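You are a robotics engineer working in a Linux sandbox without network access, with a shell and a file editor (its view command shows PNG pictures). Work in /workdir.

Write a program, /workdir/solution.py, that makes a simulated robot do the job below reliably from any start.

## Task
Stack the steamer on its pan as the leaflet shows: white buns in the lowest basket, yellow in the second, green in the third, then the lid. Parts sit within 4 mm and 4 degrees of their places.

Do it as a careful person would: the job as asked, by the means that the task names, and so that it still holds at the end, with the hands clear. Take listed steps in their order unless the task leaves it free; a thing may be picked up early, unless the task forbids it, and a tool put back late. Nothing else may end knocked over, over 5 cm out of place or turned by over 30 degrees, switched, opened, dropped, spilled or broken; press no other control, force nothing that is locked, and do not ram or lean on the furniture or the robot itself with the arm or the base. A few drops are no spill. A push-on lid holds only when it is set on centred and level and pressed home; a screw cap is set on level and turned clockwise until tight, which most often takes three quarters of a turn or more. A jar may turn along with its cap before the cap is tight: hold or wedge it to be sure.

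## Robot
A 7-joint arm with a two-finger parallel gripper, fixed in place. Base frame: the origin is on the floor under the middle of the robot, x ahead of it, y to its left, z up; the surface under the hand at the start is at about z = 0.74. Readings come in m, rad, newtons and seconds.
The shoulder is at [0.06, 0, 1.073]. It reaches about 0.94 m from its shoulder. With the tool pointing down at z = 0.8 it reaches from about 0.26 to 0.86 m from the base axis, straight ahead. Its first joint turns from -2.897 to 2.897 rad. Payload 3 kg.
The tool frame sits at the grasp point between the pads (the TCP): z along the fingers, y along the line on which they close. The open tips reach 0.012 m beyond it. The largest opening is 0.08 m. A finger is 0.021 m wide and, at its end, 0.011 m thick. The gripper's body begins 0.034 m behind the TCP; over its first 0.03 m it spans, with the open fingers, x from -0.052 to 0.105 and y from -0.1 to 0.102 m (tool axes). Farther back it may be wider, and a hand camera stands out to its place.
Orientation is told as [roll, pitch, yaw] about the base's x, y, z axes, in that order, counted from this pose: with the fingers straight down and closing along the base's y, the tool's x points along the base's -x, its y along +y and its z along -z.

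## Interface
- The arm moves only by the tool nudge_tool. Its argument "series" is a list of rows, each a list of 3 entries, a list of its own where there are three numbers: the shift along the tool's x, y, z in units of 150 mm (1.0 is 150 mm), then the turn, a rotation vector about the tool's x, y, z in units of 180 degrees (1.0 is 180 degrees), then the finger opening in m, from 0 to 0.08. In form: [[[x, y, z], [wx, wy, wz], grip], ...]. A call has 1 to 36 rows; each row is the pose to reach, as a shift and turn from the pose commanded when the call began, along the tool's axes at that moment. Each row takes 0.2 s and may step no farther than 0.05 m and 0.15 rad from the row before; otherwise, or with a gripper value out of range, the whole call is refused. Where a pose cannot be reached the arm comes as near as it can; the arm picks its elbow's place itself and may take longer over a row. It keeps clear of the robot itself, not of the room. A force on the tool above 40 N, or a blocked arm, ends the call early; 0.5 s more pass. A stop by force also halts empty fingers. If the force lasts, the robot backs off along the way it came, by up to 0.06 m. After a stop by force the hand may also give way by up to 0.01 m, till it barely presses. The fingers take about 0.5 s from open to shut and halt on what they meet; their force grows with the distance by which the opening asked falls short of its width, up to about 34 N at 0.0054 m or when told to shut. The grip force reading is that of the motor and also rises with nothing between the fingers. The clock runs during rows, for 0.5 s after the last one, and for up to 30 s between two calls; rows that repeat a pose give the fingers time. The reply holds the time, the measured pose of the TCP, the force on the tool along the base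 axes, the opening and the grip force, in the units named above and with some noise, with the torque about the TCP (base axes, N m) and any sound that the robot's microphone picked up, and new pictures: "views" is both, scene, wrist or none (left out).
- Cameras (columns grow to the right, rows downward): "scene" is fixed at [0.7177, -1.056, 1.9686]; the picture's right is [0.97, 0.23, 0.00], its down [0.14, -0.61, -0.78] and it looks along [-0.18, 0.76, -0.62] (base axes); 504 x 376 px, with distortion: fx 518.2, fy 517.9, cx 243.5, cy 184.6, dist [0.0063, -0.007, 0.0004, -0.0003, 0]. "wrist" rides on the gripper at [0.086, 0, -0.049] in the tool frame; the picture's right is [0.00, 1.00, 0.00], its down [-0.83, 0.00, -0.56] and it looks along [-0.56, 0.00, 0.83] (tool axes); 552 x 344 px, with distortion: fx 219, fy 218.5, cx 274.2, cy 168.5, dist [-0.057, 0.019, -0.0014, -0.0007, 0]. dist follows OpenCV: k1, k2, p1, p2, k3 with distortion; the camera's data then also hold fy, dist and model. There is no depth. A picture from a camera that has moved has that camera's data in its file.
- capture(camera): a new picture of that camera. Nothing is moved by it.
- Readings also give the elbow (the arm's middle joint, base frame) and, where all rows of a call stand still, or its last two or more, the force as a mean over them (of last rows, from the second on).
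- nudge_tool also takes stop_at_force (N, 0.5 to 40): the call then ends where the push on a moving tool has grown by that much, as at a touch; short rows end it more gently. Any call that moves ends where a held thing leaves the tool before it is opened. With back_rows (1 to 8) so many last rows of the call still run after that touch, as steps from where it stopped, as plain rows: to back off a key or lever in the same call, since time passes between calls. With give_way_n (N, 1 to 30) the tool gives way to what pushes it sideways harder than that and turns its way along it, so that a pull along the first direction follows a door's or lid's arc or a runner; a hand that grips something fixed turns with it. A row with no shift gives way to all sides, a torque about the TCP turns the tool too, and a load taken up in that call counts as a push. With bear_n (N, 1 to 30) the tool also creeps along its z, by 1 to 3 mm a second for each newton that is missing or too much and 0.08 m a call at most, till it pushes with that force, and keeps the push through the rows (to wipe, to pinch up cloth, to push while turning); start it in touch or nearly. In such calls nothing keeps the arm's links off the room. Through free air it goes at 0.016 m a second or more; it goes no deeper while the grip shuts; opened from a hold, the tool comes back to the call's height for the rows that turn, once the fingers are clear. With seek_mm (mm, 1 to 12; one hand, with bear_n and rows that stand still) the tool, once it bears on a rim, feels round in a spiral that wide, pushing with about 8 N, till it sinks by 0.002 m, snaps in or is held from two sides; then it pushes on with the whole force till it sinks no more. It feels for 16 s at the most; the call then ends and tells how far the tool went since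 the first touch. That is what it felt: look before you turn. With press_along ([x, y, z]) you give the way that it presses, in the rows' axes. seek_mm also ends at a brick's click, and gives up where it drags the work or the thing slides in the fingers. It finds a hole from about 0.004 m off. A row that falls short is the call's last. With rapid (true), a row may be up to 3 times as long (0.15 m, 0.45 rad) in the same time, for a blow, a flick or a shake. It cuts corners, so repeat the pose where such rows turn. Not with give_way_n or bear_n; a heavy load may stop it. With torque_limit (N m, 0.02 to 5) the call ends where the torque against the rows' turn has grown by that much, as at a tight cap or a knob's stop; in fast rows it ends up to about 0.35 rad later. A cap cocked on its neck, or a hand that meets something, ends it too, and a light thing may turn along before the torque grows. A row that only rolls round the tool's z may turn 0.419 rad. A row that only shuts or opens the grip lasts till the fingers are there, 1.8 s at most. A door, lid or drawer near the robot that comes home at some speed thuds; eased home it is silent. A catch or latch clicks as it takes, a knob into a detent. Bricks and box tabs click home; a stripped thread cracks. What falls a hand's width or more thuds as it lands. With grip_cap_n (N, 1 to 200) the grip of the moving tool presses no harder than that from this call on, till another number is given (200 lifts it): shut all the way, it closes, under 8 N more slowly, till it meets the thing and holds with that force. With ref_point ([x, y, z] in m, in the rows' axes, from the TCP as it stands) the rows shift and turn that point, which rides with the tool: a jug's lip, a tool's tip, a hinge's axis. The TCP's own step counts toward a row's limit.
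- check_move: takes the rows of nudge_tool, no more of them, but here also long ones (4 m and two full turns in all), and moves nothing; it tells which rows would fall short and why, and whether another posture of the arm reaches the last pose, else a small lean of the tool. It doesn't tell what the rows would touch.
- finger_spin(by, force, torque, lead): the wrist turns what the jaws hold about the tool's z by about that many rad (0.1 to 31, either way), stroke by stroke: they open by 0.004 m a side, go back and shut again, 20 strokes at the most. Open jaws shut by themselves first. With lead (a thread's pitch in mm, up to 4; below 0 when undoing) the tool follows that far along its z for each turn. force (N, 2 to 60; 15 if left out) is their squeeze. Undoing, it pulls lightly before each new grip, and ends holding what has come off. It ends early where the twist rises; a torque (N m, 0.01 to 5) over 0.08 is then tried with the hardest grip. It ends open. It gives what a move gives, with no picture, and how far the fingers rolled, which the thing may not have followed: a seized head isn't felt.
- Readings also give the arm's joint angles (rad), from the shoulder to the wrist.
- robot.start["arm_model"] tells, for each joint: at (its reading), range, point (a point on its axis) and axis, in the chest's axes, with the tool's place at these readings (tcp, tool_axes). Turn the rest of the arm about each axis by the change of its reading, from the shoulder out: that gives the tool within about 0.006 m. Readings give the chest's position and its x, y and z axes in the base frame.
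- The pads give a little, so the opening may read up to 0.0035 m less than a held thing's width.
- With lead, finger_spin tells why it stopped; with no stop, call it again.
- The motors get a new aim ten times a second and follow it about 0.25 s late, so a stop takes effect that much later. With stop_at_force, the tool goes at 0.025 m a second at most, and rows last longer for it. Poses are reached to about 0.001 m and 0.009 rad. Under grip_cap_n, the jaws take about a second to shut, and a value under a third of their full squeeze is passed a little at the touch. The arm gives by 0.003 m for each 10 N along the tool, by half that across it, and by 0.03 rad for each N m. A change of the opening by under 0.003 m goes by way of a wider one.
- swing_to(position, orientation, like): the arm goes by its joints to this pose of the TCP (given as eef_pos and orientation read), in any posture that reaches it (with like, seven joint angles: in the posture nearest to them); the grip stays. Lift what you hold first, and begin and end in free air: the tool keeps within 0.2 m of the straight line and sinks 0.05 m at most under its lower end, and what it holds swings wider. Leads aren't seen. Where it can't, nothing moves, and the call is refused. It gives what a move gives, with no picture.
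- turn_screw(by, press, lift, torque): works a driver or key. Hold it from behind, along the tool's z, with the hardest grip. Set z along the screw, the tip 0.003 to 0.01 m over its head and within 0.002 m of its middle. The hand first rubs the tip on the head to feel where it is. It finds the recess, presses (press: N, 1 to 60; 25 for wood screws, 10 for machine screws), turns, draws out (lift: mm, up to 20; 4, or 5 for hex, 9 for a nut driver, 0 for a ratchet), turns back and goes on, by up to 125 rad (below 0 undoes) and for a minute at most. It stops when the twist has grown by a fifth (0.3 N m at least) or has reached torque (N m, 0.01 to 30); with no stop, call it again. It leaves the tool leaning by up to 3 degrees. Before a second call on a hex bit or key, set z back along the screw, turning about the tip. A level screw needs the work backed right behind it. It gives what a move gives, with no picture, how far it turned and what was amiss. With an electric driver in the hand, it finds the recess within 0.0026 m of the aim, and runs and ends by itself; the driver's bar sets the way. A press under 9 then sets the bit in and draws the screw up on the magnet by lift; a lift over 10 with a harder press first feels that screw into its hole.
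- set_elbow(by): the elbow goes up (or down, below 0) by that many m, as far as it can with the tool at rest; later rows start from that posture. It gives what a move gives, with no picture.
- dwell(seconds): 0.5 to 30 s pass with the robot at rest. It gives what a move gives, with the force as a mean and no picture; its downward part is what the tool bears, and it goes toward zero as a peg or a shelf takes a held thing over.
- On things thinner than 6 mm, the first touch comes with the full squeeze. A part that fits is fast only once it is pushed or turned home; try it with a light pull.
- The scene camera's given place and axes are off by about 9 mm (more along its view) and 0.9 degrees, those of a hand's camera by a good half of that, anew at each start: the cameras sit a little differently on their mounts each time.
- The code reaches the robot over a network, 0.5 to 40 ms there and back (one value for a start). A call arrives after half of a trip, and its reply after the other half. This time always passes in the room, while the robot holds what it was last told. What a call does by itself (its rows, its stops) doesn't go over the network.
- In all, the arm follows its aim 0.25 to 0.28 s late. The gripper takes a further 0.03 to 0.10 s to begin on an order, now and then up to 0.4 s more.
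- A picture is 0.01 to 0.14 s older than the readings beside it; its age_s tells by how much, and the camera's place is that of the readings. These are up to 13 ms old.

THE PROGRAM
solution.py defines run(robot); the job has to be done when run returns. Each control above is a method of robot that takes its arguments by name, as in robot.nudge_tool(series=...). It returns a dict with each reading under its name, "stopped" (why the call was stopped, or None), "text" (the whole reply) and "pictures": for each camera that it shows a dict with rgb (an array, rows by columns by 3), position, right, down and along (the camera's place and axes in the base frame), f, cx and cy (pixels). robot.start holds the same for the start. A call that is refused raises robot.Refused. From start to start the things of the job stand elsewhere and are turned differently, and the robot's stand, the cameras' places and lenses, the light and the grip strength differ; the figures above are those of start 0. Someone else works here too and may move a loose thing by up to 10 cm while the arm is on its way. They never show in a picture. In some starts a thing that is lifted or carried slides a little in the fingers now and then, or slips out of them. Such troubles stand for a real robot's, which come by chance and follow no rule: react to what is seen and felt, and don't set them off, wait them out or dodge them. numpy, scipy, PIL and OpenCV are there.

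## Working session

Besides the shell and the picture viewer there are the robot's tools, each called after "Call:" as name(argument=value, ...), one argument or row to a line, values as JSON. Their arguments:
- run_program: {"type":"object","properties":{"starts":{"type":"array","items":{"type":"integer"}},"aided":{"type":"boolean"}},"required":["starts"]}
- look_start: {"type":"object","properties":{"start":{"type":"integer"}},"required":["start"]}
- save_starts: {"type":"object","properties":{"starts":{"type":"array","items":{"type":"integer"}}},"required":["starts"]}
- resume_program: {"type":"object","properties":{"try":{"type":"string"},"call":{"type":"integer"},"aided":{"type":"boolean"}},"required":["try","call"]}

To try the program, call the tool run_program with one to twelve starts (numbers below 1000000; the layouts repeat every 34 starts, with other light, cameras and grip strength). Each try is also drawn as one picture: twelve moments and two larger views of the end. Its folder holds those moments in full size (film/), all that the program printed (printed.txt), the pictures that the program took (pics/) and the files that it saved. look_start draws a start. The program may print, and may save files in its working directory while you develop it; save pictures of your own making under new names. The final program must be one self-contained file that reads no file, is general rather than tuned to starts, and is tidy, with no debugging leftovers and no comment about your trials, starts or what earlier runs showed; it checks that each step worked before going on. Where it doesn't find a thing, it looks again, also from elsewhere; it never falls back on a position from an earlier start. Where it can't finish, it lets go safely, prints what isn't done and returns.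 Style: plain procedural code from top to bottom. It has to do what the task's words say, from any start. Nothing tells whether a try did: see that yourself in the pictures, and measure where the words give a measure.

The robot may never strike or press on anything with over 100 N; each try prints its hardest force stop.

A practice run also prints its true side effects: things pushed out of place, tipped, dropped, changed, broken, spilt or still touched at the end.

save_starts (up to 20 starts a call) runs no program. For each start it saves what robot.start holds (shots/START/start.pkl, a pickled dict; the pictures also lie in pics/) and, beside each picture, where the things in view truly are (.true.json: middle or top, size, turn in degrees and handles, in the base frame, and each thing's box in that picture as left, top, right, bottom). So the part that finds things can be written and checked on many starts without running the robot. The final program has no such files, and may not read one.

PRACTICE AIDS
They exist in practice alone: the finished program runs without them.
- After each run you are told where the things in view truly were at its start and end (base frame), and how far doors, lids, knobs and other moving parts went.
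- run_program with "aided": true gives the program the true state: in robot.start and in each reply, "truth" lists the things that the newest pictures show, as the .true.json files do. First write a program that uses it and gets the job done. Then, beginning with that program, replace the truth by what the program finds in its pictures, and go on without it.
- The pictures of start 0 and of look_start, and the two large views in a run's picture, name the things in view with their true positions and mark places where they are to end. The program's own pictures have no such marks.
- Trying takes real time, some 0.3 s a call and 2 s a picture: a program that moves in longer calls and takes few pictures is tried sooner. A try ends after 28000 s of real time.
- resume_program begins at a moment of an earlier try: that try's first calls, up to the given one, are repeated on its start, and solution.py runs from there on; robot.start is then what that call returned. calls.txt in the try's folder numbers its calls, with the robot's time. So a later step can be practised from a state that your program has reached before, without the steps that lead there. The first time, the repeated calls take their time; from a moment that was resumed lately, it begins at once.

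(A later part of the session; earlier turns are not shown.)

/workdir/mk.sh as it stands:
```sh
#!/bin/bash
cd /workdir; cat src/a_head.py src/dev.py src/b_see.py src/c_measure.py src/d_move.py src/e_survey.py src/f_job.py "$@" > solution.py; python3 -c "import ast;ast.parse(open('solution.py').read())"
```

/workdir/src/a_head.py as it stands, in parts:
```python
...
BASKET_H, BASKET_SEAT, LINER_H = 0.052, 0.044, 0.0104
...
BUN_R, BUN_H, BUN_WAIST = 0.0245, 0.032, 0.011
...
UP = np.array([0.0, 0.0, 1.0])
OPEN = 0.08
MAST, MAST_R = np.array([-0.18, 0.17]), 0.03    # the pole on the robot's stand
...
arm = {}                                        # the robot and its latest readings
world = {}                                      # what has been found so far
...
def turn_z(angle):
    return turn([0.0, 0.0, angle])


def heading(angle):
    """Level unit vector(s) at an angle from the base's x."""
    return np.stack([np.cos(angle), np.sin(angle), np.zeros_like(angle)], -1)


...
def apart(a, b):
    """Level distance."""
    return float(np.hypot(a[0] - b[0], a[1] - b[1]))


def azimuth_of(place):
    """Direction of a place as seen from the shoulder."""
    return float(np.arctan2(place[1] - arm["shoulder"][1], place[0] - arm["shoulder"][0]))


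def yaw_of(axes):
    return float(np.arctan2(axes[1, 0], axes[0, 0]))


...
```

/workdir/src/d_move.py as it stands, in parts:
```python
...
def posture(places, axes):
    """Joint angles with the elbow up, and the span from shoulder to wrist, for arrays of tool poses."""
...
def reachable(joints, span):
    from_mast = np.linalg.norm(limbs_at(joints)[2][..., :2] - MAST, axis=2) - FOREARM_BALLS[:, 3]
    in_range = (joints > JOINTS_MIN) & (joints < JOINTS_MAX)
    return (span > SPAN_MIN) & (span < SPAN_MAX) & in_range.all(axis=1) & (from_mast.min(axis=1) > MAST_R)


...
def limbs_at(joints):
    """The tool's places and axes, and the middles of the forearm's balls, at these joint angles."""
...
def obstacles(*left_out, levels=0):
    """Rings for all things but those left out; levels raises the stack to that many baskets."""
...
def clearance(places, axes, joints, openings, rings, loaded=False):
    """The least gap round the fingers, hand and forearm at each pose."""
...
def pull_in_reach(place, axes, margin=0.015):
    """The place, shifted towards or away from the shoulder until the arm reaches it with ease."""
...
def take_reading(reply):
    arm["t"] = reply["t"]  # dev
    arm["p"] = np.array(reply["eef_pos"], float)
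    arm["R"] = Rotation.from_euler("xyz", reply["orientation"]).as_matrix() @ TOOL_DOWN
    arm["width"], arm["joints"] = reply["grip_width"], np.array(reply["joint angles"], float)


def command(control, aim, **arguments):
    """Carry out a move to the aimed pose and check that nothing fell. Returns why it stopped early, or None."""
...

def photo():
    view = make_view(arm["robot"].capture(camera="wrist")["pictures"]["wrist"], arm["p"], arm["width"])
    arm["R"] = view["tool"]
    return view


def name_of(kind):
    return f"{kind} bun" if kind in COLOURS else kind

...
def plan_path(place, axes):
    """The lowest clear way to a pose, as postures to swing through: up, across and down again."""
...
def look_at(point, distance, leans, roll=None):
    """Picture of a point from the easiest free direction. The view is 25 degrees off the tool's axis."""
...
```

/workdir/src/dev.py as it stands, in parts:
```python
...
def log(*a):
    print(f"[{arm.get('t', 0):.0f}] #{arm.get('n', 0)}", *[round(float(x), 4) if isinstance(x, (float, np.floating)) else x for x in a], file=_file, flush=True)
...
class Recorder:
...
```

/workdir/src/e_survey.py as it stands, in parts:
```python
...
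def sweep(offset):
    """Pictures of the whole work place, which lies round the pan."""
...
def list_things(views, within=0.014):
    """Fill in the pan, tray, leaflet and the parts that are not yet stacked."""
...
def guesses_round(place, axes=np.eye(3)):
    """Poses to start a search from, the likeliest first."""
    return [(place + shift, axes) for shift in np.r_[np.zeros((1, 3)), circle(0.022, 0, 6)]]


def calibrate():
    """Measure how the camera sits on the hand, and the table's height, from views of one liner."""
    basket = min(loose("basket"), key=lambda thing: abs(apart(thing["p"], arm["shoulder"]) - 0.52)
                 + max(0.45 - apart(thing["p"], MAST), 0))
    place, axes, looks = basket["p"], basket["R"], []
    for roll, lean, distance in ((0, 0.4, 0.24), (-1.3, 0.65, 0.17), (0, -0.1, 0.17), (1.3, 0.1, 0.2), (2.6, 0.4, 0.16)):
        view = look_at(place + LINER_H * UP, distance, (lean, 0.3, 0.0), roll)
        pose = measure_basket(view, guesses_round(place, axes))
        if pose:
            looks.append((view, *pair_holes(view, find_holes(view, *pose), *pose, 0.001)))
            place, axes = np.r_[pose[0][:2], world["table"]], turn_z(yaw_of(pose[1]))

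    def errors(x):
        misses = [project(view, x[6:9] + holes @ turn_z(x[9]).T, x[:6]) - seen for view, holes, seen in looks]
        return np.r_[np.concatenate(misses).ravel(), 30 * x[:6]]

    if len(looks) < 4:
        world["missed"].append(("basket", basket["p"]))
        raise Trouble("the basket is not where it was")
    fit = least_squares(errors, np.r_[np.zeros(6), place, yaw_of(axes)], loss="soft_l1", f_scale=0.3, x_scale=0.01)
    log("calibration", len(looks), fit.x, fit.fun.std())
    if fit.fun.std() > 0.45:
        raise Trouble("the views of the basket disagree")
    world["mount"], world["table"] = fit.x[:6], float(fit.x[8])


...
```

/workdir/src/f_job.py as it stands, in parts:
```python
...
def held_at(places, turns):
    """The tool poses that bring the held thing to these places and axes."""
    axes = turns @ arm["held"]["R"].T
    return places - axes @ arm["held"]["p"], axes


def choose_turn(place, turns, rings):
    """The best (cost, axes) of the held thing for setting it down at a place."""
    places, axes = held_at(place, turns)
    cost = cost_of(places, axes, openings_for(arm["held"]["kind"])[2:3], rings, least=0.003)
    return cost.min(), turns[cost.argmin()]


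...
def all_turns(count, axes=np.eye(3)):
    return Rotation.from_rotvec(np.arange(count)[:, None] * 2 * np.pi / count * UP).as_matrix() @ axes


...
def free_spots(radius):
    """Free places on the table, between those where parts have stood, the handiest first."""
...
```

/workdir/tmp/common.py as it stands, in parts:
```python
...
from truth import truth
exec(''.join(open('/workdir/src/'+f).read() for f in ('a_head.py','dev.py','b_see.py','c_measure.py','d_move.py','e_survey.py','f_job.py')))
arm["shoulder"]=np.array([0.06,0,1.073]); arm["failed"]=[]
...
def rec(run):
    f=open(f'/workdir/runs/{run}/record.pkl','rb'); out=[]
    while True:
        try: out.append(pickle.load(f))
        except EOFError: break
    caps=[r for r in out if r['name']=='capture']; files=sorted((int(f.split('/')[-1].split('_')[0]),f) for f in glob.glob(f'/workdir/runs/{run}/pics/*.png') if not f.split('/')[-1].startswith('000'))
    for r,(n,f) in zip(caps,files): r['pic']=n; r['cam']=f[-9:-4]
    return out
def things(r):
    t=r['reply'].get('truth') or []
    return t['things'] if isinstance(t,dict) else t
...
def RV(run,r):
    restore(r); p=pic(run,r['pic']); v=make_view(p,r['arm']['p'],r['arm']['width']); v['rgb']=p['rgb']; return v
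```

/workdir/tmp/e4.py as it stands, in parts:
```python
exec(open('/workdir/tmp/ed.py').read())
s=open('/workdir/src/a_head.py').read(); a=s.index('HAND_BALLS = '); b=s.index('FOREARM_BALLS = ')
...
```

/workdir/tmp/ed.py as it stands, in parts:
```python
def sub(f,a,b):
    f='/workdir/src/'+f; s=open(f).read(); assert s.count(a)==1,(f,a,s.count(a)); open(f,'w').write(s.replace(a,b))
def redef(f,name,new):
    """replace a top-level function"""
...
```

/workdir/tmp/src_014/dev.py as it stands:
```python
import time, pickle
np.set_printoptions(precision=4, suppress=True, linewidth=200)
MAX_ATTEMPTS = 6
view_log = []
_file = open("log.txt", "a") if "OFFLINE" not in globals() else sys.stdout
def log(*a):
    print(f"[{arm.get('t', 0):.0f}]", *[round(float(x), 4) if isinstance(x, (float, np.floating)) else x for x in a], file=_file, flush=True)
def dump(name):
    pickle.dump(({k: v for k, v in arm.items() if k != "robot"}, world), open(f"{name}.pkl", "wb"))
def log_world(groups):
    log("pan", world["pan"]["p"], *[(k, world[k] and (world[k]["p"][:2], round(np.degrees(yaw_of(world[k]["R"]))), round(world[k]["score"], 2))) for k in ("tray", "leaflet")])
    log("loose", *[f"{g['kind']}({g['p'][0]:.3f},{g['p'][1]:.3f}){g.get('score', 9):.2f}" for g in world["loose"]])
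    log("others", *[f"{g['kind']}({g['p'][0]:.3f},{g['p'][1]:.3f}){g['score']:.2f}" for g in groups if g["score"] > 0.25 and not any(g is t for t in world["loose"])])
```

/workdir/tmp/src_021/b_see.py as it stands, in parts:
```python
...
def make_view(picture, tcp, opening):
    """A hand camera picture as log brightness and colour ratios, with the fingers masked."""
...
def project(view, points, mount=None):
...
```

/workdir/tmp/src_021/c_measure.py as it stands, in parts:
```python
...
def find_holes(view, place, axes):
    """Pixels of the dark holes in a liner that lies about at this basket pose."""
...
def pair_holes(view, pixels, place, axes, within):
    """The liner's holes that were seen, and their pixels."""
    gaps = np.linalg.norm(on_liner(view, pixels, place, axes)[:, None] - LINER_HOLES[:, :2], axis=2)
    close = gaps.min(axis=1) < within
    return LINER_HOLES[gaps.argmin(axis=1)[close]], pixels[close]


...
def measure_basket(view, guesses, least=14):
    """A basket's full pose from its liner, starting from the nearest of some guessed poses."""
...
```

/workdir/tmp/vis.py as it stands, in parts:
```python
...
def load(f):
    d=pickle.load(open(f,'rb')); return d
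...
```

```bash
cd /workdir && cat > tmp/t22.py <<'E'
exec(open('/workdir/tmp/common.py').read())
def cal_looks(run):
    R=rec(run); looks=[]
    l=[l for l in open(f'/workdir/runs/{run}/log.txt') if 'calibration' in l][-1]
    x=np.array(l.split('[')[2].split(']')[0].split(),float)
    for i,r in enumerate(R):
        if r['name']=='capture' and 'calibrate' in r['by']:
            v=RV(run,r); world['mount']=x[:6]
            pose=measure_basket(v,guesses_round(x[6:9],turn_z(x[9])))
            if pose:
                h,s=pair_holes(v,find_holes(v,*pose),*pose,0.001)
                d=json.load(open(f'/workdir/runs/{run}/pics/{r["pic"]:03d}_wrist.json'))
                looks.append((v,h,s,pose,d,r,R[i-1]))
    return x,looks
if __name__=='__main__':
  for run in sys.argv[1:]:
    x,looks=cal_looks(run)
    print(run,x)
    for v,h,s,pose,d,r,prev in looks:
        res=project(v,x[6:9]+h@turn_z(x[9]).T,x[:6])-s
        own=project(v,pose[0]+h@pose[1].T,x[:6])-s
        print(r['n'],len(h),'mean res',res.mean(0),'sd',res.std().round(3),'own',own.std().round(3),'pose',(pose[0]-x[6:9])*1000,np.degrees(Rotation.from_matrix(pose[1]@turn_z(x[9]).T).as_rotvec()).round(2),'age',d.get('age_s'),'px',s.mean(0).round(),np.round(prev['reply']['joint angles'],2))
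    print([(t['name'],t['centre'],{k:v for k,v in t.items() if 'yaw' in k or 'turn' in k}) for t in things(looks[0][5]) if 'basket' in t['name']])
    print({k:v for k,v in looks[0][4].items()})
E
python3 tmp/t22.py 022_start36 021_start36 022_start55 021_start55
```

```text
022_start36 [ 0.0002  0.0025 -0.0029  0.0123 -0.0191  0.028   0.0821  0.585   0.7405  0.3564]
19 37 mean res [ 0.0505 -0.0814] sd 0.137 own 0.057 pose [0.09   0.0457 0.7745] [-0.28 -0.37  0.12] age 0.115 px [275. 130.] [ 1.51  0.7   0.05  1.4  -0.04  1.44 -0.  ]
21 32 mean res [-0.0851  0.4804] sd 0.312 own 0.068 pose [-0.4078  0.1593  0.1318] [-0.24  0.64  0.13] age 0.097 px [283. 139.] [1.42 0.42 0.   2.15 0.55 0.58 1.31]
23 31 mean res [ 0.4522 -0.003 ] sd 0.278 own 0.066 pose [ 0.3058 -0.2013  0.2304] [-0.66  0.24  0.05] age 0.102 px [271. 127.] [ 1.48  0.42  0.05  2.14 -0.03  0.49 -0.03]
25 33 mean res [-0.1733 -0.015 ] sd 0.164 own 0.057 pose [-0.0312 -0.1263 -0.3058] [-0.04 -0.61 -0.16] age 0.12 px [277. 121.] [ 1.51  0.39  0.08  2.06 -0.19  0.72 -1.24]
27 36 mean res [-0.073  -0.1386] sd 0.136 own 0.068 pose [-0.0453 -0.0343  0.1181] [ 0.87  0.2  -0.05] age 0.121 px [276. 123.] [ 1.51  0.37  0.04  2.33 -1.12  0.29 -1.41]
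[('steamer basket', [0.081, 0.374, 0.766], {'yaw': -11.0}), ('steamer basket', [-0.213, 0.43, 0.766], {'yaw': -86.0}), ('steamer basket', [0.082, 0.585, 0.766], {'yaw': 83.0})]
{'position': [0.0791, 0.5807, 0.991], 'right': [-1.0, 0.0008, -0.0041], 'down': [0.0, 0.9805, 0.1966], 'along': [0.0042, 0.1966, -0.9805], 'f': 219.0, 'cx': 274.2, 'cy': 168.5, 'fy': 218.5, 'dist': [-0.057, 0.019, -0.0014, -0.0007, 0], 'model': 'radial', 'age_s': 0.115}
021_start36 [-0.0019  0.0004 -0.0027  0.0004 -0.0011 -0.0063  0.0821  0.5855  0.7402  0.3937]
19 37 mean res [-0.1186 -0.0167] sd 0.088 own 0.055 pose [-0.1493  0.0487 -0.1985] [0.23 0.16 0.08] age 0.123 px [275. 129.] [ 1.51  0.7   0.04  1.4  -0.03  1.43 -0.01]
21 32 mean res [ 0.28   -0.0814] sd 0.199 own 0.064 pose [ 0.0421 -0.234  -0.1963] [-0.   -0.21  0.04] age 0.122 px [284. 139.] [ 1.42  0.42 -0.    2.15  0.55  0.59  1.3 ]
23 31 mean res [-0.0937  0.0143] sd 0.115 own 0.059 pose [-0.048   0.1709 -0.3437] [ 0.01 -0.15 -0.05] age 0.127 px [271. 127.] [ 1.48  0.42  0.05  2.13 -0.03  0.49 -0.02]
25 33 mean res [0.2457 0.2032] sd 0.074 own 0.056 pose [0.272  0.1915 0.1448] [ 0.1  -0.08 -0.  ] age 0.125 px [277. 120.] [ 1.55  0.39  0.04  2.05 -0.18  0.72 -1.25]
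27 36 mean res [-0.264   0.0067] sd 0.173 own 0.065 pose [ 0.1342 -0.1269  0.2898] [-0.05  0.18 -0.05] age 0.099 px [276. 125.] [ 1.51  0.37  0.04  2.32 -1.13  0.29 -1.4 ]
[('steamer basket', [0.081, 0.374, 0.766], {'yaw': -11.0}), ('steamer basket', [-0.213, 0.43, 0.766], {'yaw': -86.0}), ('steamer basket', [0.082, 0.585, 0.766], {'yaw': 83.0})]
{'position': [0.0818, 0.5809, 0.9902], 'right': [-1.0, 0.0029, 0.0011], 'down': [0.003, 0.9796, 0.2012], 'along': [-0.0005, 0.2012, -0.9796], 'f': 219.0, 'cx': 274.2, 'cy': 168.5, 'fy': 218.5, 'dist': [-0.057, 0.019, -0.0014, -0.0007, 0], 'model': 'radial', 'age_s': 0.123}
022_start55 [-0.0014 -0.0017  0.0041 -0.018  -0.0006  0.0184  0.1679  0.4868  0.7396  0.1417]
25 37 mean res [-0.0181  0.0901] sd 0.079 own 0.053 pose [-0.0644 -0.0707 -0.1276] [0.1  0.24 0.04] age 0.043 px [273. 133.] [ 1.33  0.42  0.03  1.88 -0.02  1.24 -0.02]
27 35 mean res [-0.1097  0.1042] sd 0.178 own 0.082 pose [-0.0465  0.1591  0.4297] [ 0.26 -0.11 -0.  ] age 0.022 px [281. 129.] [ 1.28  0.21 -0.02  2.5   0.75  0.42  1.27]
29 35 mean res [0.0939 0.104 ] sd 0.184 own 0.076 pose [-0.0203  0.0447 -0.1853] [0.25 0.78 0.21] age 0.027 px [269. 119.] [ 1.31  0.23  0.04  2.44 -0.02  0.37 -0.03]
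31 33 mean res [ 0.0697 -0.0832] sd 0.13 own 0.071 pose [-0.0262 -0.0055  0.1584] [-0.57  0.22  0.1 ] age 0.038 px [273. 118.] [ 1.3   0.18  0.11  2.39 -0.21  0.6  -1.22]
33 37 mean res [-0.1803 -0.0262] sd 0.112 own 0.068 pose [ 0.029  -0.1296  0.0144] [-0.11  0.2  -0.04] age 0.033 px [271. 128.] [ 1.35  0.22  0.05  2.53 -1.22  0.34 -1.11]
[('steamer basket', [0.168, 0.487, 0.766], {'yaw': -50.0}), ('steamer basket', [0.12, 0.768, 0.766], {'yaw': 22.0}), ('steamer basket', [0.335, 0.647, 0.766], {'yaw': 26.0})]
{'position': [0.166, 0.4752, 0.9896], 'right': [-0.9845, 0.1755, 0.0047], 'down': [0.1729, 0.9646, 0.1991], 'along': [0.0304, 0.1967, -0.98], 'f': 219.0, 'cx': 274.2, 'cy': 168.5, 'fy': 218.5, 'dist': [-0.057, 0.019, -0.0014, -0.0007, 0], 'model': 'radial', 'age_s': 0.043}
021_start55 [-0.0011 -0.002   0.004  -0.0196  0.0005  0.0042  0.1678  0.4868  0.7398  0.1558]
25 37 mean res [0.0111 0.0125] sd 0.071 own 0.056 pose [-0.0093  0.0273 -0.3529] [0.2  0.17 0.03] age 0.028 px [274. 132.] [ 1.32  0.42  0.04  1.88 -0.03  1.24 -0.02]
27 35 mean res [-0.0181  0.0955] sd 0.091 own 0.065 pose [-0.0205 -0.0486  0.0263] [ 0.19 -0.07  0.02] age 0.03 px [269. 131.] [ 1.33  0.8   0.05  1.49 -0.05  1.5  -0.  ]
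30 35 mean res [0.1499 0.0422] sd 0.125 own 0.066 pose [ 0.0895  0.105  -0.2162] [0.26 0.32 0.04] age 0.025 px [271. 122.] [ 1.3   0.22  0.05  2.46 -0.03  0.36 -0.02]
32 33 mean res [0.1103 0.1752] sd 0.086 own 0.063 pose [ 0.1815 -0.0014  0.056 ] [-0.25  0.12  0.03] age 0.03 px [272. 119.] [ 1.35  0.18  0.06  2.39 -0.19  0.6  -1.23]
34 37 mean res [-0.1146 -0.0373] sd 0.105 own 0.077 pose [-0.0093 -0.0876  0.1251] [-0.05  0.36 -0.02] age 0.025 px [271. 128.] [ 1.4   0.22  0.    2.54 -1.22  0.32 -1.11]
[('steamer basket', [0.168, 0.487, 0.766], {'yaw': -50.0}), ('steamer basket', [0.12, 0.768, 0.766], {'yaw': 22.0}), ('steamer basket', [0.335, 0.647, 0.766], {'yaw': 26.0})]
{'position': [0.1665, 0.4756, 0.9897], 'right': [-0.9843, 0.1766, 0.0042], 'down': [0.1739, 0.9644, 0.1994], 'along': [0.0312, 0.1969, -0.9799], 'f': 219.0, 'cx': 274.2, 'cy': 168.5, 'fy': 218.5, 'dist': [-0.057, 0.019, -0.0014, -0.0007, 0], 'model': 'radial', 'age_s': 0.028}
```

```bash
cd /workdir && cat tmp/ed.py && cat > tmp/exp1.py <<'E'

def run(robot):
    robot = Recorder(robot)
    arm.update(robot=robot, grip=OPEN, held=None, failed=[])
    take_reading(robot.start)
    arm["aim"] = (arm["p"], arm["R"])
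    arm["shoulder"] = np.array(robot.start["chest position"]) + robot.start["arm_model"]["point"][0]
    world.update(mount=np.zeros(6), table=0.74, pan=None, tray=None, leaflet=None,
                 loose=[], stack=[], laid=[], area=[], missed=[], stalls=0)
    views = sweep(0)
    list_things(views, within=0.022)
    basket = min(loose("basket"), key=lambda thing: abs(apart(thing["p"], arm["shoulder"]) - 0.52)
                 + max(0.45 - apart(thing["p"], MAST), 0))
    place = basket["p"]
    side = heading(azimuth_of(place) + np.pi / 2)
    def calibrate():
        for roll, lean, distance, aside in ((0, 0.4, 0.22, 0.13), (0, 0.4, 0.22, -0.13), (-1.3, 0.65, 0.17, 0), (0, -0.1, 0.17, 0), (1.3, 0.1, 0.2, 0), (2.6, 0.4, 0.16, 0)):
            look_at(place + LINER_H * UP + aside * side, distance, (lean, 0.3, 0.0), roll)
            time.sleep(0.3)
            photo()
            take_reading(robot.dwell(seconds=0.5))
            photo()
    calibrate()
    log("calibration", 5, np.r_[np.zeros(6), place, 0], 0)
E
./mk.sh tmp/exp1.py
```

```text
def sub(f,a,b):
    f='/workdir/src/'+f; s=open(f).read(); assert s.count(a)==1,(f,a,s.count(a)); open(f,'w').write(s.replace(a,b))
def redef(f,name,new):
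    """replace a top-level function"""
    import re
    f='/workdir/src/'+f; s=open(f).read(); a=s.index(f'def {name}(')
    m=re.search(r'\n\n\n(?=\S)|\n\n(?=# ---)|\Z',s[a:]); b=a+m.start()
    tail=s[b:] if s[b:] else '\n'
    if not new.strip(): tail=tail.lstrip('\n')
    open(f,'w').write(s[:a]+new.strip('\n')+tail)
```

Call:
run_program(
  starts=[36,55],
  aided=true,
)

```text
start 36: the program ran to its end; ended at 59 s after 47 calls; force stops 0; side effects: none; picture: runs/023_start36/film.png
truly, at the start (base frame, m): steamer pan middle [0.293, 0.384, 0.775], turned -1.0 degrees; steamer basket middle [0.081, 0.374, 0.766], turned -11.0 degrees; white bun middle [0.429, 0.329, 0.756], turned 117.0 degrees; white bun middle [0.53, 0.331, 0.756], turned 174.0 degrees; white bun middle [0.585, 0.57, 0.76], turned 100.0 degrees; steamer basket middle [-0.213, 0.43, 0.766], turned -86.0 degrees; yellow bun middle [0.6, 0.418, 0.76], turned 50.0 degrees; yellow bun middle [0.685, 0.537, 0.756], turned -59.0 degrees; yellow bun middle [0.489, 0.573, 0.76], turned 148.0 degrees; steamer basket middle [0.082, 0.585, 0.766], turned 83.0 degrees; green bun middle [0.625, 0.318, 0.756], turned 178.0 degrees; green bun middle [0.504, 0.432, 0.76], turned -92.0 degrees; green bun middle [0.451, 0.668, 0.756], turned 51.0 degrees; woven lid middle [0.301, 0.601, 0.763], turned -8.0 degrees; bun tray middle [0.515, 0.5, 0.746], turned 0.0 degrees
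truly, at the end (base frame, m): steamer pan middle [0.293, 0.384, 0.775], turned -1.0 degrees; steamer basket middle [0.081, 0.374, 0.766], turned -11.0 degrees; white bun middle [0.429, 0.329, 0.756], turned 117.0 degrees; white bun middle [0.53, 0.331, 0.756], turned 174.0 degrees; white bun middle [0.585, 0.57, 0.76], turned 100.0 degrees; steamer basket middle [-0.213, 0.43, 0.766], turned -86.0 degrees; yellow bun middle [0.6, 0.418, 0.76], turned 50.0 degrees; yellow bun middle [0.685, 0.537, 0.756], turned -59.0 degrees; yellow bun middle [0.489, 0.573, 0.76], turned 148.0 degrees; steamer basket middle [0.082, 0.585, 0.766], turned 83.0 degrees; green bun middle [0.625, 0.318, 0.756], turned 178.0 degrees; green bun middle [0.504, 0.432, 0.76], turned -92.0 degrees; green bun middle [0.451, 0.668, 0.756], turned 51.0 degrees; woven lid middle [0.301, 0.601, 0.763], turned -8.0 degrees; leaflet middle [0.344, 0.827, 0.873], turned 2.0 degrees; handwheel middle [-0.385, 0.61, 0.761], turned 0.0 degrees

start 55: the program ran to its end; ended at 68 s after 53 calls; force stops 0; side effects: none; picture: runs/023_start55/film.png
truly, at the start (base frame, m): steamer pan middle [0.339, 0.368, 0.775], turned -45.0 degrees; steamer basket middle [0.168, 0.487, 0.766], turned -50.0 degrees; white bun middle [0.389, 0.244, 0.756], turned -138.0 degrees; white bun middle [0.631, 0.243, 0.76], turned -33.0 degrees; white bun middle [0.735, 0.362, 0.756], turned -57.0 degrees; steamer basket middle [0.12, 0.768, 0.766], turned 22.0 degrees; yellow bun middle [0.526, 0.225, 0.76], turned -27.0 degrees; yellow bun middle [0.421, 0.147, 0.756], turned 163.0 degrees; yellow bun middle [0.574, 0.374, 0.76], turned 73.0 degrees; steamer basket middle [0.335,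 0.647, 0.766], turned 26.0 degrees; green bun middle [0.653, 0.121, 0.756], turned -144.0 degrees; green bun middle [0.533, 0.078, 0.756], turned 13.0 degrees; green bun middle [0.773, 0.23, 0.756], turned -118.0 degrees; woven lid middle [0.515, 0.512, 0.763], turned -45.0 degrees
truly, at the end (base frame, m): steamer pan middle [0.339, 0.368, 0.775], turned -45.0 degrees; steamer basket middle [0.168, 0.487, 0.766], turned -50.0 degrees; white bun middle [0.389, 0.244, 0.756], turned -138.0 degrees; white bun middle [0.631, 0.243, 0.76], turned -33.0 degrees; white bun middle [0.735, 0.362, 0.756], turned -57.0 degrees; steamer basket middle [0.12, 0.768, 0.766], turned 22.0 degrees; yellow bun middle [0.526, 0.225, 0.76], turned -27.0 degrees; yellow bun middle [0.421, 0.147, 0.756], turned 163.0 degrees; yellow bun middle [0.574, 0.374, 0.76], turned 73.0 degrees; steamer basket middle [0.335, 0.647, 0.766], turned 26.0 degrees; green bun middle [0.653, 0.121, 0.756], turned -144.0 degrees; green bun middle [0.533, 0.078, 0.756], turned 13.0 degrees; green bun middle [0.773, 0.23, 0.756], turned -118.0 degrees; woven lid middle [0.515, 0.512, 0.763], turned -45.0 degrees
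```

```bash
cd /workdir && cat > tmp/t23.py <<'E'
exec(open('/workdir/tmp/common.py').read())
for run,c in (('023_start36',[.0821,.5855,.74]),('023_start55',[.168,.4868,.74])):
    R=rec(run); looks=[]; place=np.array(c); axes=np.eye(3)
    for i,r in enumerate(R):
        if r['name']=='capture' and 'calibrate' in r['by']:
            v=RV(run,r)
            d=json.load(open(f'/workdir/runs/{run}/pics/{r["pic"]:03d}_wrist.json'))
            pose=measure_basket(v,guesses_round(place,axes))
            h,s=pair_holes(v,find_holes(v,*pose),*pose,0.001)
            axes=turn_z(yaw_of(pose[1]))
            v2=dict(v,given=(np.array(d['position']),v['given'][1]))
            looks.append((v2,h,s))
            own=project(v,pose[0]+h@pose[1].T)
            print(r['n'],len(h),d['age_s'],'given',np.array(d['position']),(np.array(d['position'])-v['given'][0])*1000,np.array(d['along']),'centre px',project(v,pose[0]+LINER_H*pose[1][:,2]).round(2),(own-s).std().round(3))
    for k in range(3):
        L=looks[k::3]
        def errors(x):
            return np.r_[np.concatenate([project(view, x[6:9] + holes @ turn_z(x[9]).T, x[:6]) - seen for view, holes, seen in L]).ravel(), 30 * x[:6]]
        fit = least_squares(errors, np.r_[np.zeros(6), place, yaw_of(axes)], loss="soft_l1", f_scale=0.3, x_scale=0.01)
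        print(k,fit.x,fit.fun.std())
E
python3 tmp/t23.py
```

```text
19 37 0.122 given [-0.0459  0.5868  0.9704] [0.8424 0.903  0.2954] [-0.0308  0.1918 -0.981 ] centre px [150.37 102.57] 0.053
20 37 0.119 given [-0.046   0.5868  0.9705] [0.7569 0.9041 0.3943] [-0.0306  0.1918 -0.981 ] centre px [150.02 102.51] 0.051
22 37 0.128 given [-0.0461  0.5868  0.9705] [0.7629 1.0005 0.2909] [-0.0305  0.1918 -0.981 ] centre px [150.03 102.52] 0.052
24 35 0.098 given [0.21   0.5775 0.9705] [0.6043 1.0936 0.0958] [ 0.0325  0.1932 -0.9806] centre px [402.03 113.95] 0.051
25 35 0.115 given [0.2101 0.5775 0.9706] [0.6775 1.0917 0.1908] [ 0.0322  0.1932 -0.9807] centre px [402.03 113.79] 0.054
27 35 0.124 given [0.2101 0.5775 0.9705] [0.6686 1.0848 0.0845] [ 0.0321  0.1931 -0.9807] centre px [402.03 113.82] 0.052
29 32 0.109 given [0.0626 0.5935 0.9184] [ 0.9556  0.4734 -0.0661] [ 0.2765 -0.0977 -0.9561] centre px [276.14 131.73] 0.063
30 32 0.116 given [0.0626 0.5935 0.9184] [ 0.9453  0.4635 -0.0721] [ 0.2764 -0.0977 -0.9561] centre px [276.2  131.53] 0.068
32 32 0.125 given [0.0625 0.5935 0.9184] [ 0.9518  0.4774 -0.1708] [ 0.2765 -0.0976 -0.9561] centre px [276.29 131.61] 0.068
34 31 0.096 given [0.0813 0.5018 0.8974] [0.7778 0.8584 0.4083] [ 0.0011  0.6463 -0.7631] centre px [275.55 129.11] 0.059
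35 31 0.103 given [0.0815 0.5018 0.8974] [1.1177 0.8582 0.4083] [ 0.0019  0.6463 -0.7631] centre px [275.56 129.09] 0.058
37 31 0.102 given [0.0814 0.5018 0.8974] [0.7672 0.8581 0.5083] [ 0.0022  0.6463 -0.7631] centre px [275.66 129.08] 0.06
39 33 0.119 given [0.1436 0.5764 0.9408] [0.502  1.1316 0.3669] [-0.4673  0.0808 -0.8804] centre px [276.89 128.99] 0.056
40 33 0.126 given [0.1436 0.5762 0.9407] [0.5057 1.1067 0.3045] [-0.4675  0.0821 -0.8802] centre px [276.88 129.24] 0.054
42 33 0.124 given [0.1435 0.5759 0.9405] [0.5138 0.8428 0.2022] [-0.4674  0.0824 -0.8802] centre px [276.84 129.17] 0.055
44 36 0.121 given [0.0837 0.589  0.9107] [0.7322 1.0265 0.0539] [-0.1258 -0.1493 -0.9807] centre px [277.84 129.61] 0.071
45 35 0.128 given [0.0842 0.5886 0.9105] [ 0.9707  0.6404 -0.0251] [-0.1281 -0.1499 -0.9804] centre px [278.62 129.31] 0.071
47 35 0.114 given [0.0843 0.5887 0.9105] [ 0.8122  0.6875 -0.1237] [-0.1284 -0.1497 -0.9804] centre px [278.31 129.54] 0.069
0 [-0.0013 -0.0004 -0.0024 -0.0014 -0.0016 -0.0099  0.0826  0.5863  0.7395  0.3972] 0.21295244381527897
1 [-0.002   0.0005 -0.0027  0.0031  0.0006 -0.0084  0.0828  0.5861  0.7403  0.3968] 0.19214033273178896
2 [-0.002   0.0003 -0.0026  0.0019  0.0008 -0.0084  0.0827  0.5861  0.74    0.397 ] 0.1032615190837355
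25 37 0.037 given [0.0388 0.5039 0.9703] [0.8969 1.3477 0.2719] [ 0.0038  0.1955 -0.9807] centre px [142.04 104.48] 0.055
26 37 0.02 given [0.0389 0.5038 0.9701] [1.0239 1.2471 0.0716] [ 0.003   0.1955 -0.9807] centre px [141.47 104.8 ] 0.057
28 37 0.034 given [0.0392 0.5039 0.9702] [0.9355 1.3631 0.384 ] [ 0.0029  0.1957 -0.9807] centre px [141.76 104.72] 0.059
30 37 0.042 given [0.2915 0.4487 0.9702] [0.8025 1.4223 0.0483] [ 0.1005  0.1673 -0.9808] centre px [407.52  95.05] 0.059
31 37 0.039 given [0.2911 0.4484 0.9703] [0.3688 1.1785 0.1724] [ 0.1009  0.1675 -0.9807] centre px [407.38  95.85] 0.051
33 37 0.019 given [0.291  0.4485 0.9702] [0.8371 1.1838 0.1636] [ 0.1006  0.1675 -0.9808] centre px [407.19  95.87] 0.052
35 35 0.044 given [0.1513 0.4936 0.9194] [0.5345 1.012  0.13  ] [ 0.2227 -0.1906 -0.9561] centre px [284.89 121.93] 0.067
36 35 0.028 given [0.1512 0.4936 0.9193] [0.5308 1.0772 0.0596] [ 0.2231 -0.1908 -0.956 ] centre px [285.21 121.8 ] 0.067
38 35 0.032 given [0.1513 0.4935 0.9192] [0.4648 1.0009 0.0696] [ 0.2233 -0.1908 -0.9559] centre px [285.2  121.72] 0.067
40 35 0.037 given [0.1522 0.3974 0.8982] [0.9646 1.3194 0.5872] [ 0.1125  0.6311 -0.7675] centre px [274.62 135.9 ] 0.065
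41 35 0.02 given [0.1523 0.3975 0.8985] [1.1896 1.4035 0.9007] [ 0.1131  0.6311 -0.7674] centre px [275.07 135.21] 0.072
43 35 0.014 given [0.1522 0.3975 0.8984] [0.8374 1.2973 0.3058] [ 0.1134  0.6311 -0.7674] centre px [275.04 135.26] 0.074
45 33 0.026 given [0.2255 0.4592 0.94  ] [0.5933 1.3325 0.3205] [-0.4463  0.1653 -0.8795] centre px [267.01 127.41] 0.051
46 33 0.032 given [0.2256 0.4589 0.9399] [0.7391 1.2297 0.2557] [-0.4462  0.1666 -0.8793] centre px [266.97 127.62] 0.051
48 33 0.046 given [0.2256 0.4589 0.9399] [0.4485 1.3601 0.3581] [-0.4462  0.1668 -0.8793] centre px [266.96 127.6 ] 0.051
50 37 0.024 given [0.1696 0.482  0.9104] [0.2402 1.29   0.3979] [-0.1738 -0.0941 -0.9803] centre px [268.07 118.79] 0.071
51 37 0.021 given [0.1698 0.4819 0.9103] [0.3597 1.2186 0.3412] [-0.1745 -0.0943 -0.9802] centre px [267.99 118.74] 0.072
53 37 0.025 given [0.1698 0.482  0.9104] [0.3602 1.2308 0.3363] [-0.1745 -0.0942 -0.9802] centre px [268.05 118.79] 0.071
0 [-0.0003 -0.0015  0.0034 -0.0171  0.0009 -0.0148  0.1685  0.488   0.7405  0.1747] 0.13307445338269838
1 [-0.0008 -0.0013  0.0039 -0.0159  0.0031 -0.015   0.1685  0.488   0.7402  0.1751] 0.11614536025449003
2 [-0.0008 -0.0014  0.0039 -0.0161  0.003  -0.015   0.1685  0.488   0.7401  0.175 ] 0.09691843294543971
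```

```bash
cd /workdir && cat > tmp/e1.py <<'E'
exec(open('/workdir/tmp/ed.py').read())
redef('d_move.py','photo','''
def photo():
    """A hand camera picture, taken once the arm has come to rest."""
    command(arm["robot"].dwell, arm["aim"], seconds=0.5)
    view = make_view(arm["robot"].capture(camera="wrist")["pictures"]["wrist"], arm["p"], arm["width"])
    arm["R"] = view["tool"]
    return view
''')
sub('e_survey.py','''    for roll, lean, distance in ((0, 0.4, 0.24), (-1.3, 0.65, 0.17), (0, -0.1, 0.17), (1.3, 0.1, 0.2), (2.6, 0.4, 0.16)):
        view = look_at(place + LINER_H * UP, distance, (lean, 0.3, 0.0), roll)
''','''    for roll, lean, distance, aside in ((0, 0.4, 0.22, 0.12), (0, 0.4, 0.22, -0.12), (-1.3, 0.65, 0.17, 0),
                                        (0, -0.1, 0.17, 0), (1.3, 0.1, 0.2, 0), (2.6, 0.4, 0.16, 0)):
        aim = place + LINER_H * UP + aside * heading(azimuth_of(place) + np.pi / 2)
        view = look_at(aim, distance, (lean, 0.3, 0.0), roll)
''')
sub('e_survey.py','if len(looks) < 4:','if len(looks) < 5:')
sub('e_survey.py','fit.fun.std() > 0.45','fit.fun.std() > 0.25')
E
python3 tmp/e1.py; tmp/lg.sh 022_start31 | tail -22; tmp/lg.sh 022_start38 | tail -22
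```

```text
[17] #16 pan [0.5453 0.0804 0.74 ] ('tray', (array([ 0.7778, -0.0221]), 44, 0.95)) ('leaflet', (array([0.8003, 0.2804]), 43, 0.88))
[47] #27 calibration 5 [ 0.0026 0.0039 0.0012 -0.0099 0.0116 0.0016 0.3052 0.4659 0.7398 -0.5232] 0.1008
[47] #27 pan [0.552 0.0844 0.7398] ('tray', (array([ 0.787 , -0.0131]), 46, 0.95)) ('leaflet', (array([0.807 , 0.2944]), 44, 0.93))
[62] #29 pan [0.5514 0.0847 0.7398] 0.9653
[62] #29 shadow [3.1838 3.1838 7.001 ]
[62] #29 grip yellow 3.1838 [-0.0023 0.0009 0.0233] -20.0 40.107 0.066
[72] #31 seen yellow [ 0.937 -0.116 0.7398] moved [0.0037 0.004 0. ] [1]
[72] #31 grip yellow 2.7918 [-0.0023 0.0009 0.0233] -20.0 40.107 0.066
[74] #33 seen yellow [ 0.937 -0.116 0.7398] moved [1]
[80] #36 closed 0.0459 [-0.0001 -0.0002 0. ]
[84] #39 held yellow [-0.0005 -0.0002 -0.0001] [1]
[84] #39 TROUBLE there is no free spot for the yellow bun
[84] #39 TROUBLE there is no free spot for the yellow bun
[84] #39 TROUBLE there is no free spot for the yellow bun
[84] #39 TROUBLE there is no free spot for the yellow bun
[84] #39 TROUBLE there is no free spot for the yellow bun
[84] #39 TROUBLE there is no free spot for the yellow bun
[84] #39 TROUBLE there is no free spot for the yellow bun
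[384] #221 inspect yellow 0.0003 [1]
[386] #223 shadow [2.4178 6.2281]
[386] #223 grip green 2.4178 [-0.0008 -0.001 0.0235] 50.0 34.3775 0.066
[394] #225 seen green [0.625 0.679 0.7402] moved [ 0.0056 -0.0008 0. ] [1]
[394] #225 grip green 2.859 [-0.0016 -0.0019 0.0233] 50.0 40.107 0.066
[395] #227 seen green [0.625 0.679 0.7402] moved [1]
[402] #230 closed 0.046 [ 0.0004 -0.0008 -0.0008]
[406] #233 held green [-0.0004 -0.0005 -0.0002] [1]
[406] #233 aside 2.1604 [0.0631 0.5541 0.7402]
[407] #234 TROUBLE the arm was held up
[407] #234 aside 2.1721 [0.0631 0.5541 0.7402]
[408] #235 TROUBLE the arm was held up
[408] #235 aside 2.1721 [0.0631 0.5541 0.7402]
[409] #236 TROUBLE the arm was held up
[409] #236 aside 2.1721 [0.0631 0.5541 0.7402]
[410] #237 TROUBLE the arm was held up
[410] #237 aside 2.1721 [0.0631 0.5541 0.7402]
[410] #238 TROUBLE the arm was held up
[410] #238 aside 2.1721 [0.0631 0.5541 0.7402]
[411] #239 TROUBLE the arm was held up
[411] #239 aside 2.1721 [0.0631 0.5541 0.7402]
[412] #240 TROUBLE the arm was held up
```

```bash
cd /workdir && cat > tmp/t24.py <<'E'
exec(open('/workdir/tmp/common.py').read())
a,w=pickle.load(open('runs/022_start31/trouble0.pkl','rb')); arm.update(a); world.update(w)
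print(np.array(world['area']))
print(arm['held'])
for place in free_spots(BUN_R):
    turns=all_turns(36); places,axes=held_at(place,turns)
    j,s=posture(places,axes); ok=reachable(j,s)
    g=clearance(places,axes,j,[0.052],obstacles())
    print(place,ok.sum(),g[ok].max() if ok.any() else None, choose_turn(place,turns,obstacles())[0])
R=rec('022_start38')
for r in R[228:236]:
    print(r['n'],r['name'],r['by'][:3],{k:np.round(v,3) for k,v in r.get('args',{}).items() if k!='series'},r['reply'].get('stopped'),r['reply'].get('eef_pos'),r['reply'].get('joint angles'))
E
python3 tmp/t24.py; tail -5 runs/022_start38/calls.txt | cut -c1-400
```

```text
[[ 0.5601  0.365 ]
 [ 0.3062  0.4672]
 [ 0.3977  0.2012]
 [ 0.706   0.2353]
 [ 0.6002 -0.0792]
 [ 0.8236  0.1725]
 [ 0.8063 -0.2415]
 [ 0.7021 -0.1655]
 [ 0.8929 -0.0006]
 [ 0.9333 -0.12  ]
 [ 0.6759 -0.0209]
 [ 0.8036  0.0116]
 [ 0.9118  0.1049]]
{'kind': 'yellow', 'p': array([-0.0137, -0.0002,  0.0194]), 'R': array([[ 0.7166, -0.2637,  0.6457],
       [-0.3441, -0.9389, -0.0015],
       [ 0.6067, -0.2211, -0.7635]]), 'width': 0.0459}
[ 0.6511 -0.1224  0.7398] 26 -0.0020565156789791317 inf
[0.5518 0.2182 0.7398] 24 -0.01683153479216426 inf
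[0.4331 0.4161 0.7398] 25 -0.018719249652961234 inf
[0.6909 0.1072 0.7398] 27 0.006737114605750549 1.4221007197634354
[0.3986 0.3452 0.7398] 24 -0.007902106491766023 inf
[ 0.8698 -0.1807  0.7398] 9 0.007155507571812169 1.0775390497976742
[ 0.9333 -0.12    0.7398] 2 0.0058597886451506095 1.1956254898843792
[ 0.7542 -0.2035  0.7398] 15 -0.0020565156789791317 inf
[0.4789 0.2831 0.7398] 24 -0.022990297432333384 inf
229 nudge_tool ['command', 'glide', 'creep'] {'stop_at_force': np.int64(4)} None [0.6238, 0.6763, 0.7628] [0.846, 1.45, 0.051, 0.768, -0.127, 0.222, -3.065]
230 nudge_tool ['command', 'set_grip', 'grip'] {'grip_cap_n': np.int64(15)} None [0.6238, 0.6763, 0.7627] [0.846, 1.449, 0.051, 0.77, -0.127, 0.222, -3.065]
231 nudge_tool ['command', 'glide', 'rise'] {} None [0.6249, 0.6773, 0.7828] [0.843, 1.381, 0.052, 0.845, -0.136, 0.215, -3.058]
232 nudge_tool ['command', 'glide', 'rise'] {} None [0.6239, 0.6769, 0.8326] [0.848, 1.227, 0.04, 0.997, -0.094, 0.222, -3.082]
233 capture ['photo', 'take', 'clear_shadow'] {} None None None
234 swing_to ['command', 'swing', 'travel'] {'position': array([0.624, 0.677, 0.873]), 'orientation': array([ 0.001,  0.697, -2.268]), 'like': array([ 0.876,  1.132,  0.   ,  1.064, -0.01 ,  0.249, -3.131])} None [0.6245, 0.6772, 0.8723] [0.86, 1.133, 0.023, 1.061, -0.051, 0.25, -3.108]
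235 swing_to ['command', 'swing', 'travel'] {'position': array([0.625, 0.677, 0.872]), 'orientation': array([ 0.   ,  0.698, -2.267]), 'like': array([ 0.876,  1.135,  0.   ,  1.059, -0.003,  0.249, -3.138])} None [0.6246, 0.6771, 0.8723] [0.86, 1.133, 0.023, 1.061, -0.051, 0.25, -3.108]
236 swing_to ['command', 'swing', 'travel'] {'position': array([0.625, 0.677, 0.872]), 'orientation': array([ 0.   ,  0.698, -2.267]), 'like': array([ 0.876,  1.135,  0.   ,  1.059, -0.003,  0.249, -3.138])} None [0.6245, 0.6771, 0.8723] [0.86, 1.134, 0.023, 1.061, -0.051, 0.25, -3.108]
236 408.7 s swing_to
237 409.5 s swing_to
238 410.4 s swing_to
239 411.2 s swing_to
240 412.0 s swing_to
```

```bash
cd /workdir && cat > tmp/t24.py <<'E'
exec(open('/workdir/tmp/common.py').read())
a,w=pickle.load(open('runs/022_start38/trouble0.pkl','rb')); arm.update(a); world.update(w)
print(arm['failed'], arm['joints'])
place=np.array([0.0631,0.5541,0.7402])
cost,axes=choose_turn(place,all_turns(36),obstacles())
tool,pose=held_at(place,axes)
tool=pull_in_reach(tool + 0.065 * UP, pose, margin=0.001)
corners=plan_path(tool,pose)
for c in corners: print(c, limbs_at(c[None])[0][0])
f=arm['failed'][-1]
J=np.linspace(arm['joints'],f,11); P,A,B=limbs_at(J); print(P)
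print(posture(P[-1:],A[-1:]), reachable(*posture(P[-1:],A[-1:])))
E
python3 tmp/t24.py
```

```text
[array([ 0.8759,  0.6868,  0.    ,  1.564 , -3.1346, -0.1939, -0.006 ])] [ 0.86   1.133  0.023  1.061 -0.051  0.25  -3.108]
[ 0.8757  1.1354  0.      1.0589 -0.0029  0.2493 -3.1379] [0.6245 0.6772 0.8723]
[ 0.8758  0.6867  0.      1.5653 -3.1395 -0.1916 -0.0014] [0.4952 0.5224 0.8723]
[ 1.704   0.3427  0.      2.2188 -1.1216  0.7787 -0.8718] [0.061  0.553  0.8724]
[ 1.704   0.3427  0.      2.2188 -1.1216  0.7787 -0.8718] [0.061  0.553  0.8724]
[ 1.6968  0.4484  0.      2.1861 -1.1967  0.7459 -0.7765] [0.061  0.5531 0.8279]
[[0.624  0.6775 0.8732]
 [0.6121 0.6853 0.8913]
 [0.5941 0.6922 0.9046]
 [0.5715 0.6958 0.9117]
 [0.5465 0.6935 0.9123]
 [0.5219 0.6837 0.907 ]
 [0.5006 0.6651 0.8975]
 [0.4856 0.638  0.8862]
 [0.479  0.6036 0.8763]
 [0.4821 0.5641 0.8708]
 [0.4946 0.5229 0.8726]]
(array([[ 0.8772,  0.6868,  0.    ,  1.564 ,  3.1402, -0.1939,  0.0035]]), array([0.6148])) [False]
```

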